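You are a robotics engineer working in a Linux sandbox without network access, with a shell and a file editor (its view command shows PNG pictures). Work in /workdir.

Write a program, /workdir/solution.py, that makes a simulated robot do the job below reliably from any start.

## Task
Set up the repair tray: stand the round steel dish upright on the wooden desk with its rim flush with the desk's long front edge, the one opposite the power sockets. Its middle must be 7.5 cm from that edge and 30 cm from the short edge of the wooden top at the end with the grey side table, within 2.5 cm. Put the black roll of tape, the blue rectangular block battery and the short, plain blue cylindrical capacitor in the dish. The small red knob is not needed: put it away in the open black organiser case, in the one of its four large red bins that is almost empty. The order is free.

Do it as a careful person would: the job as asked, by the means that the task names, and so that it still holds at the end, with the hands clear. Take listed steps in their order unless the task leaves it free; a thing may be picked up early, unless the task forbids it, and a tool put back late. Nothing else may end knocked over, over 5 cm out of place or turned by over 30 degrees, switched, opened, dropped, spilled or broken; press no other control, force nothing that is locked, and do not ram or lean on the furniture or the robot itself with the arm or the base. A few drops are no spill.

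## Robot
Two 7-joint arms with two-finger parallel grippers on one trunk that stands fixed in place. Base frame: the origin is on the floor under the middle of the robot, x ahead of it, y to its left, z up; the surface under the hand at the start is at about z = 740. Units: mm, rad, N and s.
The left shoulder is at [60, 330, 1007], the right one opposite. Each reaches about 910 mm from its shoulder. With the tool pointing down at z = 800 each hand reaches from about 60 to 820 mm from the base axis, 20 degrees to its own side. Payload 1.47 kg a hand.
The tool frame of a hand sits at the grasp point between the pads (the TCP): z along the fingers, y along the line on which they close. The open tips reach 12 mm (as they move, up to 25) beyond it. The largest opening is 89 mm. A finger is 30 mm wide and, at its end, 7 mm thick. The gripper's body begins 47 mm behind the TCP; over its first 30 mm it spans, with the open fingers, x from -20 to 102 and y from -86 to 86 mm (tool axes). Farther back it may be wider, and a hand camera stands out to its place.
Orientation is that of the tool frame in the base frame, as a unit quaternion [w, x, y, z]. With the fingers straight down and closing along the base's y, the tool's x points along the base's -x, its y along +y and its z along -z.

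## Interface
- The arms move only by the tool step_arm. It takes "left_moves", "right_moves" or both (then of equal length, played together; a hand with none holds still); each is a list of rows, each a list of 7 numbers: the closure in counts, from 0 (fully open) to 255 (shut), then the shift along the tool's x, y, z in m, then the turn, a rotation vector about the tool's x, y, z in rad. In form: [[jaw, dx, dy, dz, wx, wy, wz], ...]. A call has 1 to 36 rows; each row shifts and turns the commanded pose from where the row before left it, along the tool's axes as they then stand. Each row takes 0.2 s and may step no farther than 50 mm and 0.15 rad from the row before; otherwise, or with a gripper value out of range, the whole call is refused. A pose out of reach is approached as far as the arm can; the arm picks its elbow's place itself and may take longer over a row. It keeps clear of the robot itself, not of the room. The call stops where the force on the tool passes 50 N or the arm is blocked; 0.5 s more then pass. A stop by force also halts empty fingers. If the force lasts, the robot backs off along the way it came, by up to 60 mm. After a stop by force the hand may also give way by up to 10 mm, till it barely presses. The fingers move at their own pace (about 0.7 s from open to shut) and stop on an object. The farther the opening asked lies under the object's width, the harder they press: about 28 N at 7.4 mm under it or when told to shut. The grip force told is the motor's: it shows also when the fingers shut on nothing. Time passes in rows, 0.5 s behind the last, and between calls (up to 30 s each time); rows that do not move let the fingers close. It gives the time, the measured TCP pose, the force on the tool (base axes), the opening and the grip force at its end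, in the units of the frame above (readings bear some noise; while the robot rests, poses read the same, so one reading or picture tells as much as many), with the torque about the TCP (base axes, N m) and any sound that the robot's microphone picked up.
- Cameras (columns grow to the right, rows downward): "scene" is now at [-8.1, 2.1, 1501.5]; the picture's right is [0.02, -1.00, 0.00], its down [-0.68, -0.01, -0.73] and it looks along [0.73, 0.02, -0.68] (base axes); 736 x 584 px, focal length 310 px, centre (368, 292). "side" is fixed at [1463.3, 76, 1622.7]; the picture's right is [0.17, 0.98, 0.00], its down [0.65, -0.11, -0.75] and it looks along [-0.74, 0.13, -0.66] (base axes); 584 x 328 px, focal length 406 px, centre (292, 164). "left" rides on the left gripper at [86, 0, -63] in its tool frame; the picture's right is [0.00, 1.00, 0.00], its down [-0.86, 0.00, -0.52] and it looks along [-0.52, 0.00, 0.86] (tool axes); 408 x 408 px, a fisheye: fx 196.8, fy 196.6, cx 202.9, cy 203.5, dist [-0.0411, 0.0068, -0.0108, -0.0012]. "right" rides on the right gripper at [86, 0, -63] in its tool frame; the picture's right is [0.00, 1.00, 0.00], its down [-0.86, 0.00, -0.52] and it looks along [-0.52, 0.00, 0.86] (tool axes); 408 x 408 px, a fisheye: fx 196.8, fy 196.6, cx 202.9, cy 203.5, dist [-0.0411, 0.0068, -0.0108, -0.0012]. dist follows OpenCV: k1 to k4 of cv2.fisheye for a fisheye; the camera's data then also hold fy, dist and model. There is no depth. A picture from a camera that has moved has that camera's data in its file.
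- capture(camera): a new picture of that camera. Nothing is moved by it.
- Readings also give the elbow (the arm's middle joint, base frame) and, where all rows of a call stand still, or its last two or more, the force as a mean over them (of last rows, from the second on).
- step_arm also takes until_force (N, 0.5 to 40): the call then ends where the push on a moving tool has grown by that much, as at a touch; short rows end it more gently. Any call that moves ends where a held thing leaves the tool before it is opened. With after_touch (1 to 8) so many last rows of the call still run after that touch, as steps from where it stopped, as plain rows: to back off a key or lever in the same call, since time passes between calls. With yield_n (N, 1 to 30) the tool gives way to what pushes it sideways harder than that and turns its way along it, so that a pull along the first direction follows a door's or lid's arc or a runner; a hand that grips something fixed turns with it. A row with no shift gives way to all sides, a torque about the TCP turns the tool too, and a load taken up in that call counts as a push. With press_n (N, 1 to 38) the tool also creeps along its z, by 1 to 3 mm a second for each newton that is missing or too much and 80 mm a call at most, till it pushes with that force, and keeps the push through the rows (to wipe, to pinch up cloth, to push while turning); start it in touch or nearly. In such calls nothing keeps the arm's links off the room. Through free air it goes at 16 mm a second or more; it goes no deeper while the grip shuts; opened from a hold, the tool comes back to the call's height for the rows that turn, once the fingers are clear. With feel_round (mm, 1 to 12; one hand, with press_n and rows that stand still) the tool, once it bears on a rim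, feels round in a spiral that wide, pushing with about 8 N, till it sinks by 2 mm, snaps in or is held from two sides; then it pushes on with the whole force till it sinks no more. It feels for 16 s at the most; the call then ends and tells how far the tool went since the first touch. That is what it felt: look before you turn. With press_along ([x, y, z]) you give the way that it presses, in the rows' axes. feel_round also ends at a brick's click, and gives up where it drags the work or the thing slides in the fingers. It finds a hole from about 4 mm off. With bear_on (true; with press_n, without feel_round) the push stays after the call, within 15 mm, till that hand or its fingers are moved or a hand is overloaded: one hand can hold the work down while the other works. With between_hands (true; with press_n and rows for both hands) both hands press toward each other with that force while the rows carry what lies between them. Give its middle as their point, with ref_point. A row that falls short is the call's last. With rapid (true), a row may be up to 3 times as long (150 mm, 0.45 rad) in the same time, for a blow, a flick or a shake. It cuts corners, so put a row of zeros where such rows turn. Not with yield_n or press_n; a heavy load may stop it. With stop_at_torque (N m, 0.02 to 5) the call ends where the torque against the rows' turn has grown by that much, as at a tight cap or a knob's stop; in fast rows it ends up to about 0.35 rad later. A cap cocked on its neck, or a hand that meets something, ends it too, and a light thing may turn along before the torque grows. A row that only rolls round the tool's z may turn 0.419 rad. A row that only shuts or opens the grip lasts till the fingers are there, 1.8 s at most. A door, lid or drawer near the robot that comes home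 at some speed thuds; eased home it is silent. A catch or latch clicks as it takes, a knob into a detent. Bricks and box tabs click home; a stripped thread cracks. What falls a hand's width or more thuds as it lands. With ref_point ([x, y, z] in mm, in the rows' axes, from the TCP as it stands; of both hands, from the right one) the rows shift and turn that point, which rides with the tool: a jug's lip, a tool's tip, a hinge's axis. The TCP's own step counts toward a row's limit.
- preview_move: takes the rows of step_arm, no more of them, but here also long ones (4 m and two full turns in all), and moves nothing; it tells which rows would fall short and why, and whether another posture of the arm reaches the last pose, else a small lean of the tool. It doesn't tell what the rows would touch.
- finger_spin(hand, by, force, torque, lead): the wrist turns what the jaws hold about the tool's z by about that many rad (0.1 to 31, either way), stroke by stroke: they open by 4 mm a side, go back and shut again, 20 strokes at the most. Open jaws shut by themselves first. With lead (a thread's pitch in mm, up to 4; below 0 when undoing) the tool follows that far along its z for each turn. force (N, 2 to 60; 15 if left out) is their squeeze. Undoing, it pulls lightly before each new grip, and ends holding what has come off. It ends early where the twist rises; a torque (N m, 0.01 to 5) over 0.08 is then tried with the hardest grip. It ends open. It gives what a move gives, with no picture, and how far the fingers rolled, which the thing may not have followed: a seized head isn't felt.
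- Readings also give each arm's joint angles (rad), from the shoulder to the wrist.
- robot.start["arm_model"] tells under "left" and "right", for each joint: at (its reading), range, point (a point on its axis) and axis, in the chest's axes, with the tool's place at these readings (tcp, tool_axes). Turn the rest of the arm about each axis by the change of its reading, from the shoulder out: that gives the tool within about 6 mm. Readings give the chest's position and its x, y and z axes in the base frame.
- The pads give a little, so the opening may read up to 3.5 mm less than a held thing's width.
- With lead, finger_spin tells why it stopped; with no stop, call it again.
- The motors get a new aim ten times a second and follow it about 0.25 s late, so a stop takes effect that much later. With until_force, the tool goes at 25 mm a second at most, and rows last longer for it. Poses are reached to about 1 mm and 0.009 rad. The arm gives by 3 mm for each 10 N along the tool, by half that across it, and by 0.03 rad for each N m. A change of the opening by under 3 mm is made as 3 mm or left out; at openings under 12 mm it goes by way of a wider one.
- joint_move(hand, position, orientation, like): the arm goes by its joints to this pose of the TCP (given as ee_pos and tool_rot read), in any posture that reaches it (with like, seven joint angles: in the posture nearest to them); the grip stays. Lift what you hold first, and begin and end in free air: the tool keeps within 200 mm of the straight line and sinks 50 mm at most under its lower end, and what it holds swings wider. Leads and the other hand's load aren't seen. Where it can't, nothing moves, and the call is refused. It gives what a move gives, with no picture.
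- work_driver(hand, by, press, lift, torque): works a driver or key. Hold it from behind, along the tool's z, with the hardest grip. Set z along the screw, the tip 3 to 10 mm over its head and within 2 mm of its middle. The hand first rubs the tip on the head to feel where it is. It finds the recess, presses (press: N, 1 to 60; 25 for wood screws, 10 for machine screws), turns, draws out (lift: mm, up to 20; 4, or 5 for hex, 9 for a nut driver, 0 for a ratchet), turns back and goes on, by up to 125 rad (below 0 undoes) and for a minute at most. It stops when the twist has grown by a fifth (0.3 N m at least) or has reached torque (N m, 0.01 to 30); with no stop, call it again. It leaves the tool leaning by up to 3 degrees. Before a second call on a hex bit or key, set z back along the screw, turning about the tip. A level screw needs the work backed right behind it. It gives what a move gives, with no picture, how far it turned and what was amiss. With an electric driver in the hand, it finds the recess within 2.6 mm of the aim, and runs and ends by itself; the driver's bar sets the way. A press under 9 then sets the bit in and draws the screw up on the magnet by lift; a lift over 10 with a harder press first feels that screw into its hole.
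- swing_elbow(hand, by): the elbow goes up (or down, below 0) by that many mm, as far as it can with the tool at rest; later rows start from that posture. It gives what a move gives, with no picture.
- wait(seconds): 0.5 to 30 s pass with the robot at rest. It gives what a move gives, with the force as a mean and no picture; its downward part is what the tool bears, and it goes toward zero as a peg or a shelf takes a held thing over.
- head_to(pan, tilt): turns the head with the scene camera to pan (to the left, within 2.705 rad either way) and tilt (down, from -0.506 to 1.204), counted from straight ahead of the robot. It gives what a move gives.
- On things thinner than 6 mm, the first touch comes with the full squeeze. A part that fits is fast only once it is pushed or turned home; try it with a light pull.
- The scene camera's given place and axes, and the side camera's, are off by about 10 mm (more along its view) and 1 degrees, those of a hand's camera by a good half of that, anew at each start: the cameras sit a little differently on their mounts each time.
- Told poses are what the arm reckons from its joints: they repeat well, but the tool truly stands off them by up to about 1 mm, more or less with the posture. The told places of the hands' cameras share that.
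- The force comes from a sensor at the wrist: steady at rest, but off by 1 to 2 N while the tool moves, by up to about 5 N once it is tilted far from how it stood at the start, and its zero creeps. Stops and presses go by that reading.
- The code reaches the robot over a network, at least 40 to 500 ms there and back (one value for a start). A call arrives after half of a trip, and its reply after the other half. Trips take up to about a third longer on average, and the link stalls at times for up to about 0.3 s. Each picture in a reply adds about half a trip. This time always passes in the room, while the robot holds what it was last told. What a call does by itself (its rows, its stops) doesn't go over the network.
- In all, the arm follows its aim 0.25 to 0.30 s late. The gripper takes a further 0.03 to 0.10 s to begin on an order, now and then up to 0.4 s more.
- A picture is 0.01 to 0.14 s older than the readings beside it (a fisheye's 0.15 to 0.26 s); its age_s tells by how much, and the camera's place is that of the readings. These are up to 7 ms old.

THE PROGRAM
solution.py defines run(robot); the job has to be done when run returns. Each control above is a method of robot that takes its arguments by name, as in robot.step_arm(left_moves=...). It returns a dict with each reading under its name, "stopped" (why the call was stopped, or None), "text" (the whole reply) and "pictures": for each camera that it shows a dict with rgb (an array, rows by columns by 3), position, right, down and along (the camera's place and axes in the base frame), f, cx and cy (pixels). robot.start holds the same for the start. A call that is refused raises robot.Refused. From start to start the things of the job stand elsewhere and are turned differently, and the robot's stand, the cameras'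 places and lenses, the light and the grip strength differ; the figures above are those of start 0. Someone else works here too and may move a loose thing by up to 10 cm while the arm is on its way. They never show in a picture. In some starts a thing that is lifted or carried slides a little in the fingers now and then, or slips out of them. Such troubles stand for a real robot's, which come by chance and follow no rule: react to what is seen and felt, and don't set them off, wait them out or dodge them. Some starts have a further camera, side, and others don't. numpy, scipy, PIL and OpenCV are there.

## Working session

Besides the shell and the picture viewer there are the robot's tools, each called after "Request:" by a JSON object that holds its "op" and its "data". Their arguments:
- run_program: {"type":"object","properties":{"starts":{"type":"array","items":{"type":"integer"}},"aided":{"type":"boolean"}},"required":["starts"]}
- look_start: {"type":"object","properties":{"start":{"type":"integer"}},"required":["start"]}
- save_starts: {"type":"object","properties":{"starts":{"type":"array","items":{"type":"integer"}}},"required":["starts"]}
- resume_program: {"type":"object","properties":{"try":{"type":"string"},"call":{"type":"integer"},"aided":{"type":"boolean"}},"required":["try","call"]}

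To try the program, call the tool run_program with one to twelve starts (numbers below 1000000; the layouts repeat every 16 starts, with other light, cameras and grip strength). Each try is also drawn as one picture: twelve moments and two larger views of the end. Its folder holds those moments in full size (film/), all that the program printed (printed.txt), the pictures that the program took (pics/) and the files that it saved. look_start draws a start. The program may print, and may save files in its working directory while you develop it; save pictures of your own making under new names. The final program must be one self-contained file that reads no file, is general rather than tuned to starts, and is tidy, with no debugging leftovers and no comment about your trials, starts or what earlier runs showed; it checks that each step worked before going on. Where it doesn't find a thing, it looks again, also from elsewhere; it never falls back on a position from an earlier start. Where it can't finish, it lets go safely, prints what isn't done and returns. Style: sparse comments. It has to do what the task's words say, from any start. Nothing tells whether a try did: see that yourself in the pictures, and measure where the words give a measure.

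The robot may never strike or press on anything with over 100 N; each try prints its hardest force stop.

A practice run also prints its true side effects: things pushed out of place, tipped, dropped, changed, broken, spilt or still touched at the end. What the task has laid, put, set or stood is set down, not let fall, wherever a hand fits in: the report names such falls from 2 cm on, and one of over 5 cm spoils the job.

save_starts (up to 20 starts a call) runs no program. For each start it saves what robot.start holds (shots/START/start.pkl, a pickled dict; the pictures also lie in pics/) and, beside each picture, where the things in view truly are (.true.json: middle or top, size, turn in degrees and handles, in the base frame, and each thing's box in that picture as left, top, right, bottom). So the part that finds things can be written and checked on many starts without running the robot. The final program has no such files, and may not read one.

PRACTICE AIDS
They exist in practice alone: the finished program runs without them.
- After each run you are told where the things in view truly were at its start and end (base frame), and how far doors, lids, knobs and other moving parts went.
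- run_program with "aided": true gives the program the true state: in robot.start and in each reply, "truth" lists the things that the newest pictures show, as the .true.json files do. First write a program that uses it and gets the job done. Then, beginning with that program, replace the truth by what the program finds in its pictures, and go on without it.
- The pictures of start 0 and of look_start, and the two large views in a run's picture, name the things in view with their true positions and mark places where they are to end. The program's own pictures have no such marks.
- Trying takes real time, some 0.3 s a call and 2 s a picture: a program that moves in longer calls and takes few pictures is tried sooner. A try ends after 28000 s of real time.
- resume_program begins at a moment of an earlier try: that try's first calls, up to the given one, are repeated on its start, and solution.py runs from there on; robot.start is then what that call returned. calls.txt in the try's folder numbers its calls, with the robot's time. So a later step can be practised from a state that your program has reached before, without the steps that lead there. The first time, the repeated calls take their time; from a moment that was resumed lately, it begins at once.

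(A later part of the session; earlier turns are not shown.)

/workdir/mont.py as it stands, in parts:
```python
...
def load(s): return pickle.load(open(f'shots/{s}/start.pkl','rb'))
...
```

View /workdir/view/a.png

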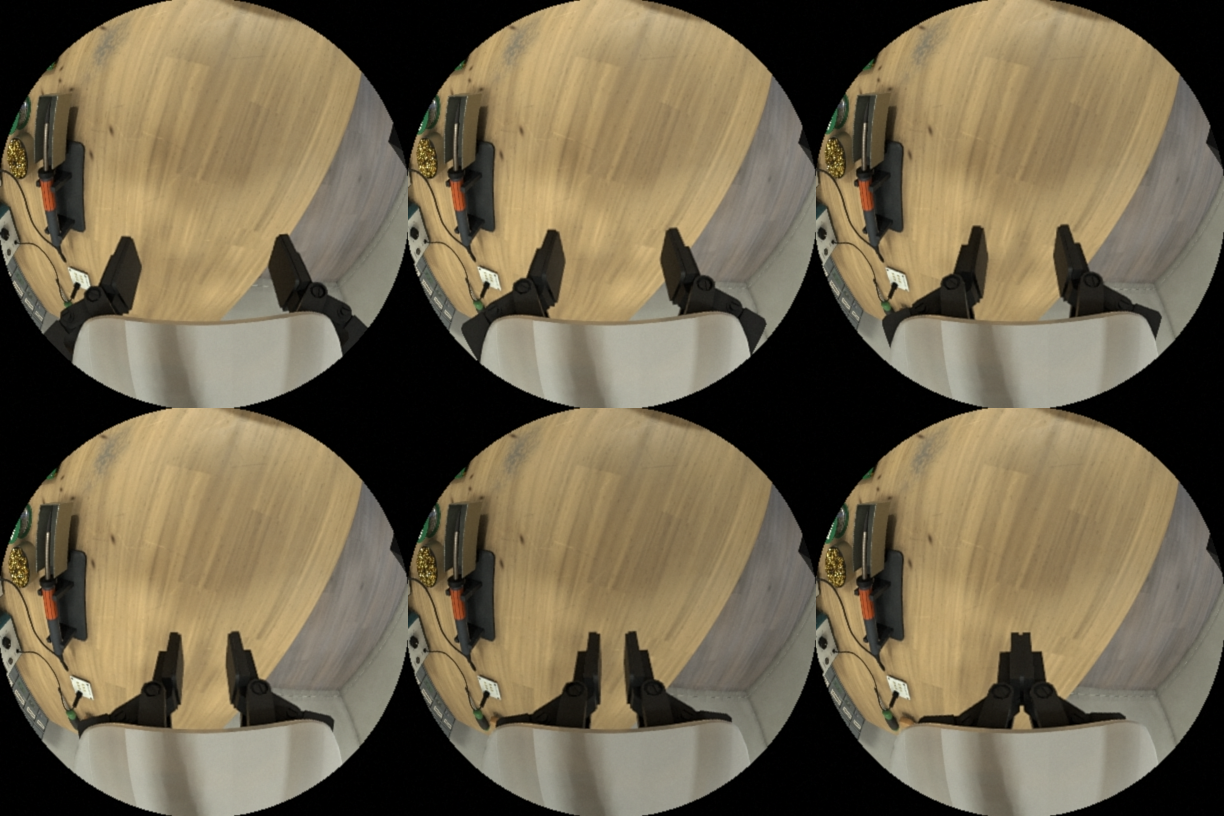

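```bash
cd /workdir; mkdir -p src; cat > src/a_vision.py <<'E'
"""Sets up the repair tray: dish to the desk's front edge, tape, battery and capacitor into it, knob into its bin."""
from dataclasses import dataclass

import cv2
import numpy as np
from scipy import ndimage
from scipy.optimize import least_squares, minimize
from scipy.spatial.transform import Rotation

PI = np.pi


def heading(angle):
    return np.array([np.cos(angle), np.sin(angle)])


def turn2(angle):
    c, s = np.cos(angle), np.sin(angle)
    return np.array([[c, -s], [s, c]])


def at_height(xy, z):
    xy = np.asarray(xy, float)
    return np.concatenate([xy, np.full(xy.shape[:-1] + (1,), float(z))], -1)


def blur(image, sigma):
    return cv2.GaussianBlur(np.asarray(image, np.float32), (0, 0), sigma)


def ramp(value, low, high):
    return np.clip((value - low) / (high - low), 0, 1)


def disc(radius):
    return cv2.getStructuringElement(cv2.MORPH_ELLIPSE, (2 * int(radius) + 1,) * 2)


def opened(mask, radius):
    return cv2.morphologyEx(mask.astype(np.uint8), cv2.MORPH_OPEN, disc(radius)) > 0


def shrunk(mask, radius):
    return cv2.erode(mask.astype(np.uint8), disc(radius)) > 0


def grid(low, high, step=1.0):
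    axes = [np.arange(a, b, step) for a, b in zip(low, high)]
    return np.stack(np.meshgrid(*axes, indexing="ij"), -1)


# ---------------------------------------------------------------- pictures

class View:
    """A picture with its camera; `fix` is the error of the camera's mount (shift, turn) in its own axes."""

    def __init__(self, picture, fix=np.zeros(6)):
        self.rgb = np.asarray(picture["rgb"])
        self.told_axes = np.array([picture["right"], picture["down"], picture["along"]], float).T
        self.told_place = np.array(picture["position"], float)
        self.lens = picture["dist"] if picture.get("model") == "fisheye" else None
        self.focal = np.array([picture["f"], picture.get("fy", picture["f"])])
        self.centre = np.array([picture["cx"], picture["cy"]])
        self.correct(fix)
        rows, columns = np.indices(self.rgb.shape[:2])
        self.valid = np.ones(rows.shape, bool)
        if self.lens is not None:
            self.valid = np.hypot(columns - self.centre[0], rows - self.centre[1]) < 0.487 * len(rows)
            self.valid &= rows < self.centre[1] + 0.42 * self.focal[1]
        self.read_colours()

    def correct(self, fix):
        self.place = self.told_place + self.told_axes @ fix[:3]
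        self.axes = self.told_axes @ Rotation.from_rotvec(fix[3:]).as_matrix()

    def read_colours(self):
        """Colour channels are taken relative to the desk's wood, which removes the camera's colour cast."""
        r, g, b = np.moveaxis(np.log(blur(self.rgb, 0.6) + 6), -1, 0)
        warm, pink, self.light = r - b, r + b - 2 * g, (r + g + b) / 3
        likely = self.valid & (warm - 2 * pink > 0.45) & (warm < 0.85) & (abs(pink + 0.14) < 0.14) & (self.light > 4.2)
        tone = (0.55, -0.14, 4.85)
        if likely.sum() > 800:
            tone = [np.median(channel[likely]) for channel in (warm, pink, self.light)]
        self.warm, self.pink, self.light = warm - tone[0], pink - tone[1], self.light - tone[2]
        self.wood = (ramp(self.warm - self.pink, -0.42, -0.18) * ramp(abs(self.pink), 0.22, 0.14)
                     * ramp(self.light, -1.6, -1.2) * self.valid)

    def bend(self, angle):
        k, a = self.lens, angle * angle
        return angle * (1 + a * (k[0] + a * (k[1] + a * (k[2] + a * k[3]))))

    def project(self, points):
        q = (points - self.place) @ self.axes
        if self.lens is None:
            return q[..., :2] / np.maximum(q[..., 2:], 1.0) * self.focal + self.centre
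        off = np.hypot(q[..., 0], q[..., 1]) + 1e-9
        angle = np.minimum(np.arctan2(off, q[..., 2]), 1.35)
        return q[..., :2] * (self.bend(angle) / off)[..., None] * self.focal + self.centre

    def on_plane(self, pixels, z):
        m = (np.asarray(pixels, float) - self.centre) / self.focal
        if self.lens is None:
            rays = at_height(m, 1)
        else:
            off = np.hypot(m[..., 0], m[..., 1]) + 1e-9
            table = np.linspace(0, 1.35, 400)
            angle = np.interp(off, self.bend(table), table)
            rays = np.concatenate([m * (np.sin(angle) / off)[..., None], np.cos(angle)[..., None]], -1)
        rays = rays @ self.axes.T
        return self.place[:2] + rays[..., :2] * (z - self.place[2]) / np.minimum(rays[..., 2:], -1e-3)

    def sample(self, channel, points):
        """The channel's values where these points of the room appear."""
        pixels = np.moveaxis(self.project(points), -1, 0)[::-1]
        return ndimage.map_coordinates(np.asarray(channel, np.float32), pixels, order=1)

    def sees(self, points):
        return self.sample(self.valid, points) > 0.99


def wood_grain(view, points):
    wood = shrunk(view.sample(view.wood, points) > 0.9, 4).astype(np.float32)
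    light = view.sample(view.light, points) * wood
    fine, coarse = (blur(light, s) / (blur(wood, s) + 1e-6) for s in (1.0, 4.0))
    return np.clip(fine - coarse, -0.04, 0.04) * wood, wood


def match_grain(a, b, points, reach, half=32):
    """Patches of wood found again in a second view: where they lie in each, and how sharply the match is pinned."""
    (grain_a, wood_a), (grain_b, wood_b) = a, b
    pad = half + reach
    for i in range(pad, len(points) - pad, half):
        for j in range(pad, points.shape[1] - pad, half):
            patch = np.s_[i - half:i + half + 1, j - half:j + half + 1]
            if (wood_a[patch] * wood_b[patch]).mean() < 0.6:
                continue
            window = grain_b[i - pad:i + pad + 1, j - pad:j + pad + 1]
            score = cv2.matchTemplate(window, grain_a[patch], cv2.TM_CCORR_NORMED)
            r, c = np.unravel_index(score.argmax(), score.shape)
            if score[r, c] < 0.45 or not (1 < r < 2 * reach - 1 and 1 < c < 2 * reach - 1):
                continue
            s = score[r - 2:r + 3:2, c - 2:c + 3:2]
            slope = np.array([s[2, 1] - s[0, 1], s[1, 2] - s[1, 0]]) / 4
            cross = (s[2, 2] + s[0, 0] - s[0, 2] - s[2, 0]) / 4
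            curve = -np.array([[s[2, 1] + s[0, 1] - 2 * s[1, 1], cross], [cross, s[1, 2] + s[1, 0] - 2 * s[1, 1]]]) / 4
            values, vectors = np.linalg.eigh(curve)
            if values[0] > 1e-4:
                shift = np.array([r, c]) - reach + np.clip(np.linalg.solve(curve, slope), -1, 1)
                yield points[i, j], points[i, j] + [*shift, 0], np.sqrt(values / 0.03)[:, None] * vectors.T


def calibrate(views, low, high, z):
    """The mount error of a hand camera that makes its views of the desk's grain agree, or None."""
    points = at_height(grid(low, high), z)
    spread = np.array([6, 6, 6, 0.012, 0.012, 0.012])
    fix, errors = np.zeros(6), []
    for reach, tolerance in ((30, 1.5), (10, 0.7), (5, 0.4)):
        for view in views:
            view.correct(fix)
        grains = [wood_grain(view, points) for view in views]
        pairs = []
        for i, a in enumerate(views):
            for j, b in enumerate(views[:i]):
                found = list(match_grain(grains[i], grains[j], points, reach))
                if found:
                    in_a, in_b, weight = map(np.array, zip(*found))
                    pairs.append((a, a.project(in_a), b, b.project(in_b), weight))
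        if not pairs:
            return None

        def misfit(x):
            for view in views:
                view.correct(x * spread)
            gaps = [np.einsum("nij,nj->ni", w, a.on_plane(pa, z) - b.on_plane(pb, z)) for a, pa, b, pb, w in pairs]
            return np.concatenate([np.concatenate(gaps).ravel(), 0.25 * tolerance * x])

        x = least_squares(misfit, fix / spread, loss="soft_l1", f_scale=tolerance).x
        x = least_squares(misfit, x, loss="cauchy", f_scale=tolerance).x
        fix, errors = x * spread, np.linalg.norm(misfit(x)[:-6].reshape(-1, 2), axis=1)
    return fix if np.sum(errors < 1.0) >= 20 else None
E
cat > t_cal.py <<'E'
import pickle,glob,time,sys
exec(open('src/a_vision.py').read())
np.set_printoptions(precision=1,suppress=True,linewidth=200)
def edges(v,O):
    out=[]
    for pts,ax in((O[:2]+grid((-20,20),(20,500)),0),(O[:2]+grid((10,-20),(300,20)),1)):
        P=at_height(pts,740);w=v.sample(v.wood,P);ok=v.sees(P)
        if ax==1: w=w.T;ok=ok.T
        good=ok.all(0)&(w[-6:].min(0)>.9)&(w[:6].max(0)<.1)
        e=19.5-w.sum(0)[good]
        out.append(np.round(np.percentile(e,[10,50,90]),1) if good.sum()>20 else None)
    return out
fixes={}
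for f in sorted(glob.glob('runs/004_*/log.pkl')):
    D=pickle.load(open(f,'rb'));L={l['tag']:l for l in D['log']};O=D['O']
    for h in 'rl':
        vs=[View(L[h+c]['pic']) for c in 'ABC'];t=time.time()
        fix=calibrate(vs,O[:2]+[-40,-40],O[:2]+[400,620],740)
        fixes[f,h]=fix
        print(f[8:-8],h,None if fix is None else (fix[:3],np.degrees(fix[3:])),round(time.time()-t,1))
        if h=='l': vs.append(View(L['survey']['pic'],fix))
        print('     ',*[edges(v,O) for v in vs])
pickle.dump(fixes,open('fixes.pkl','wb'))
E
python3 t_cal.py | sed 's/array//g'
```

```text
_start0 r (([  4.3,  -2. , -10.8]), ([ 0.1,  0. , -0. ])) 1.0
      [([-3.4, -0.9,  0.3]), ([-2.9, -1.4, -0.6])] [([-3. , -1.1,  3.4]), ([-3.2, -1.8, -1.3])] [([-1.4, -0.2,  0.6]), ([-2.1, -0.9,  2.1])]
_start0 l (([ -1.6,   2.9, -12.6]), ([-0.2,  0.4,  0.5])) 0.8
      [([0. , 1.5, 5.4]), ([1.3, 6.2, 7.5])] [([-0. ,  0.6,  5.3]), None] [([-0.5,  0.4,  1.8]), None] [([-1.2, -0. ,  1.6]), ([0.8, 1.3, 1.7])]
_start10 r (([ 1.9, -2.3, -1.2]), ([ 0. ,  0.7, -0. ])) 1.0
      [([-5.9, -3.2,  1.2]), ([0.6, 1.8, 2.3])] [([-3.9, -1.3, -0.8]), ([-1.5,  1. ,  1.8])] [([-2.7, -1.4,  1.2]), ([0.4, 2.6, 4. ])]
_start10 l (([ 1. ,  0.9, -2.8]), ([0.4, 0.1, 0.2])) 0.8
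      [([-0.4,  1.2,  4.9]), ([2.1, 7.3, 8.6])] [([-1.1, -0.4,  0.6]), None] [([-0.9,  0.1,  1.3]), None] [([-2. , -1.2,  1.7]), ([1.5, 2.4, 2.9])]
_start12 r (([ 4.7, -1.1,  0.4]), ([-0.3, -0.2,  1.4])) 0.9
      [([-2.1, -0. ,  1.9]), ([-0.3,  1. ,  1.6])] [([-1.5,  0. ,  2.3]), ([-1.1, -0. ,  1.2])] [([0.1, 0.6, 1.2]), ([-0.4,  0.9,  4.5])]
_start12 l (([-3.9,  0.2, -4.1]), ([-0.5,  0. , -0.4])) 0.8
      [([0.2, 1.5, 5.6]), ([3.1, 7. , 8.7])] [([-0.9,  0.4,  1.1]), None] [([0.3, 0.8, 1.6]), None] [([-1. ,  0.3,  1.9]), ([2.1, 2.7, 3.1])]
_start15 r (([-0.3, -4.1,  8.6]), ([ 0.7, -0.2,  0.1])) 0.9
      [([-2.3, -0.2,  0.9]), ([-1.1, -0. ,  0.8])] [([-2. , -0.5,  0.1]), ([-1.4, -0.5,  0. ])] [([-0.8,  0.7,  1.1]), ([-1.3,  1. ,  4.9])]
_start15 l (([ 2. ,  7.2, -8.4]), ([-0.4,  0.5, -0.7])) 0.8
      [([-0.7,  0.6,  4.9]), ([-1.5,  3.7,  4.9])] [([-0.6, -0.1,  7. ]), None] [([-1.9, -0.8,  1.1]), None] [([-2.5, -1.5,  1.8]), ([0.3, 0.7, 1.1])]
_start2 r (([ 5.7, -1.5, 15.4]), ([ 0.4,  0. , -0.1])) 0.9
      [([-1.5,  0.7,  1.7]), ([-2.3, -0. ,  1.6])] [([-2.5, -0.7,  0.1]), ([-2.4, -0.4,  0.1])] [([-1.3,  0.6,  1.6]), ([-2.7,  1.1,  5.4])]
_start2 l (([-2.5, -4.5,  2.9]), ([0. , 0.6, 0.2])) 0.8
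      [([-0.7,  2.1,  6.6]), ([0.4, 7.6, 8.6])] [([-0.5,  1.4,  2.2]), None] [([-0.1,  0.6,  1.6]), None] [([-2.9,  0.4,  3.7]), ([2.1, 2.5, 3.1])]
_start8 r (([ 1.9,  0.6, -0.3]), ([ 0.7,  0.1, -1. ])) 1.0
      [([-6.9, -3.9,  0.6]), ([-1.8, -0.6,  0.2])] [([-5.2, -2.6, -2.2]), ([-3. , -1.2, -0.2])] [([-3.6, -2.6,  0.4]), ([-2.4,  0. ,  2.2])]
_start8 l (([ 7.3, -6. , -4.8]), ([ 0.1,  0.3, -0.3])) 0.9
      [([-1.5,  1.1,  5.4]), ([ 3.2,  9.1, 10.7])] [([-1.3, -0.2,  3.7]), None] [([-0.9,  0.3,  1.9]), None] [([-2.4, -1.2,  2.5]), ([3. , 3.7, 4.2])]
```

```bash
cd /workdir; cat > v4.py <<'E'
import pickle,glob,time,sys
exec(open('src/a_vision.py').read())
F=pickle.load(open('fixes.pkl','rb'));fl=F['runs/004_start0/log.pkl','l'];fr=F['runs/004_start0/log.pkl','r']
L={l['tag']:l for l in pickle.load(open('runs/003_start0/log.pkl','rb'))}
L.update({l['tag']+'_':l for l in pickle.load(open('runs/004_start0/log.pkl','rb'))['log']})
def pic(v,P,step,half):
    im=np.stack([v.sample(v.rgb[...,c],P) for c in range(3)],-1).astype(np.uint8)
    im=np.ascontiguousarray(im)
    n=len(im)
    for k in range(-int(half//step),int(half//step)+1):
        p=int(round(n/2+k*step*n/2/half));col=(0,255,0) if k==0 else (255,255,0)
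        cv2.line(im,(p,n//2-4),(p,n//2+4),col);cv2.line(im,(n//2-4,p),(n//2+4,p),col)
    return im
def top(tag,c,z,half,fix=fl,step=10):
    v=View(L[tag]['pic'],fix);g=grid((-half,-half),(half,half),half/200)[:400,:400]
    return pic(v,at_height(np.array(c)-g,z),step,half)
def fing(tag):
    l=L[tag];v=View(l['pic'],fl);q=l['rot'];R=Rotation.from_quat(q[1:]+q[:1])
    g=grid((-80,-80),(80,80),.4)[:400,:400]
    P=np.stack([np.full(g.shape[:2],15.),g[...,1],g[...,0]],-1)
    return pic(v,R.apply(P.reshape(-1,3)).reshape(P.shape)+l['pos'],10,80)
ims=[top('dish',(510,350),782,100),top('dish',(510,350),754,100),top('tape',(547,228),759,50),top('cap',(652,64),757,25,step=5),
 top('knob',(652,64),740,25,step=5),top('batt',(538,77),748,25,step=5),top('batt',(411,137),785,25,step=5),top('case2_',(740,-261),788,80,fr),
 fing('jaw0_'),fing('jaw60_'),fing('jaw170_'),fing('jaw255_')]
cv2.imwrite('view/a.png',np.vstack([np.hstack(ims[i:i+4]) for i in(0,4,8)])[...,::-1])
E
python3 v4.py
```

```text
(no output)
```

View /workdir/view/a.png

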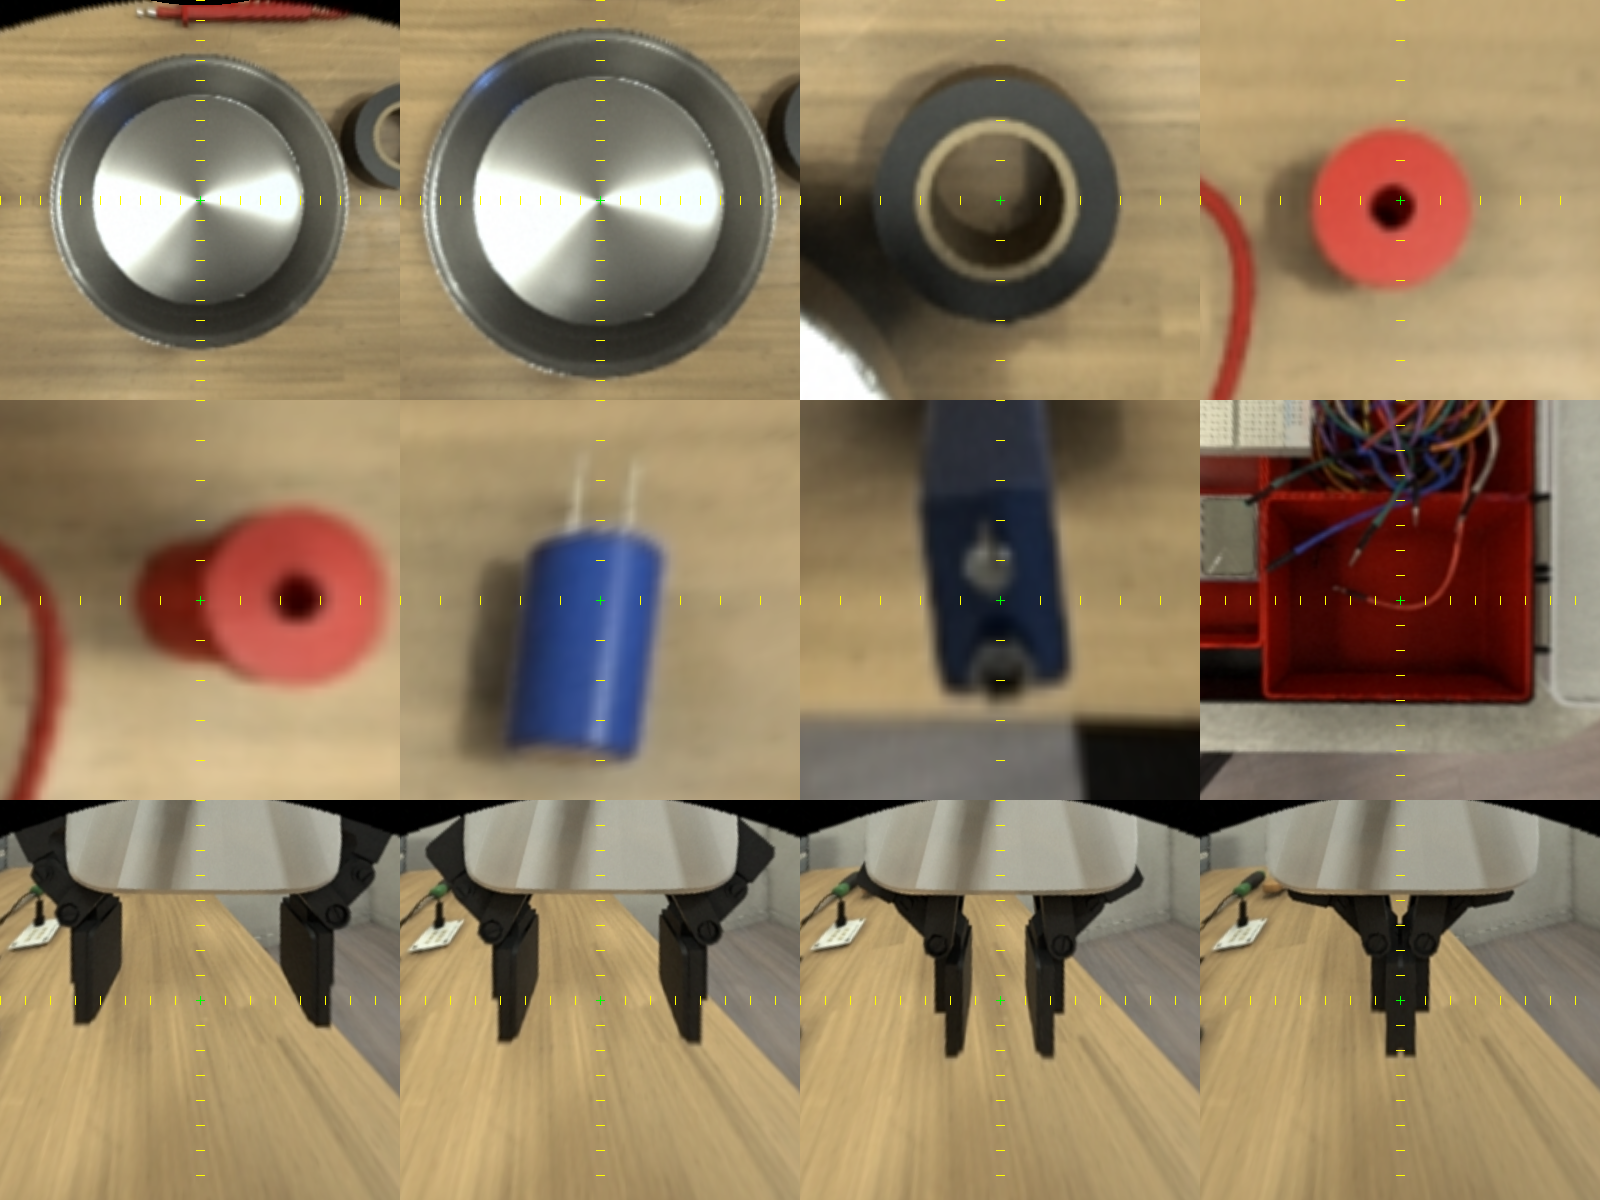

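```bash
cd /workdir; cat > v5.py <<'E'
import pickle,glob,time,sys
exec(open('src/a_vision.py').read())
F=pickle.load(open('fixes.pkl','rb'))
rows=[]
for f in sorted(glob.glob('runs/004_*/log.pkl'))[1:]:
    D=pickle.load(open(f,'rb'));L={l['tag']:l for l in D['log']};O=D['O']
    v=View(L['survey']['pic'],F[f,'l']);P=at_height(O[:2]+grid((-20,-20),(380,500),1.15)[::-1,::-1],740)
    rgb=np.stack([v.sample(v.rgb[...,c],P) for c in range(3)],-1)
    blue=ramp(-v.warm,.65,1.0);red=ramp(v.pink,.25,.6)*ramp(v.warm,0,.3)
    a=np.stack([v.sample(red,P),v.sample(ramp(-v.light,.4,1.),P)*.6,v.sample(blue,P)],-1)*255
    w=np.repeat(v.sample(v.wood,P)[...,None],3,-1)*255
    rows.append(np.hstack([rgb,a,w]).astype(np.uint8))
cv2.imwrite('view/a.png',np.vstack(rows)[...,::-1])
E
python3 v5.py
```

```text
(no output)
```

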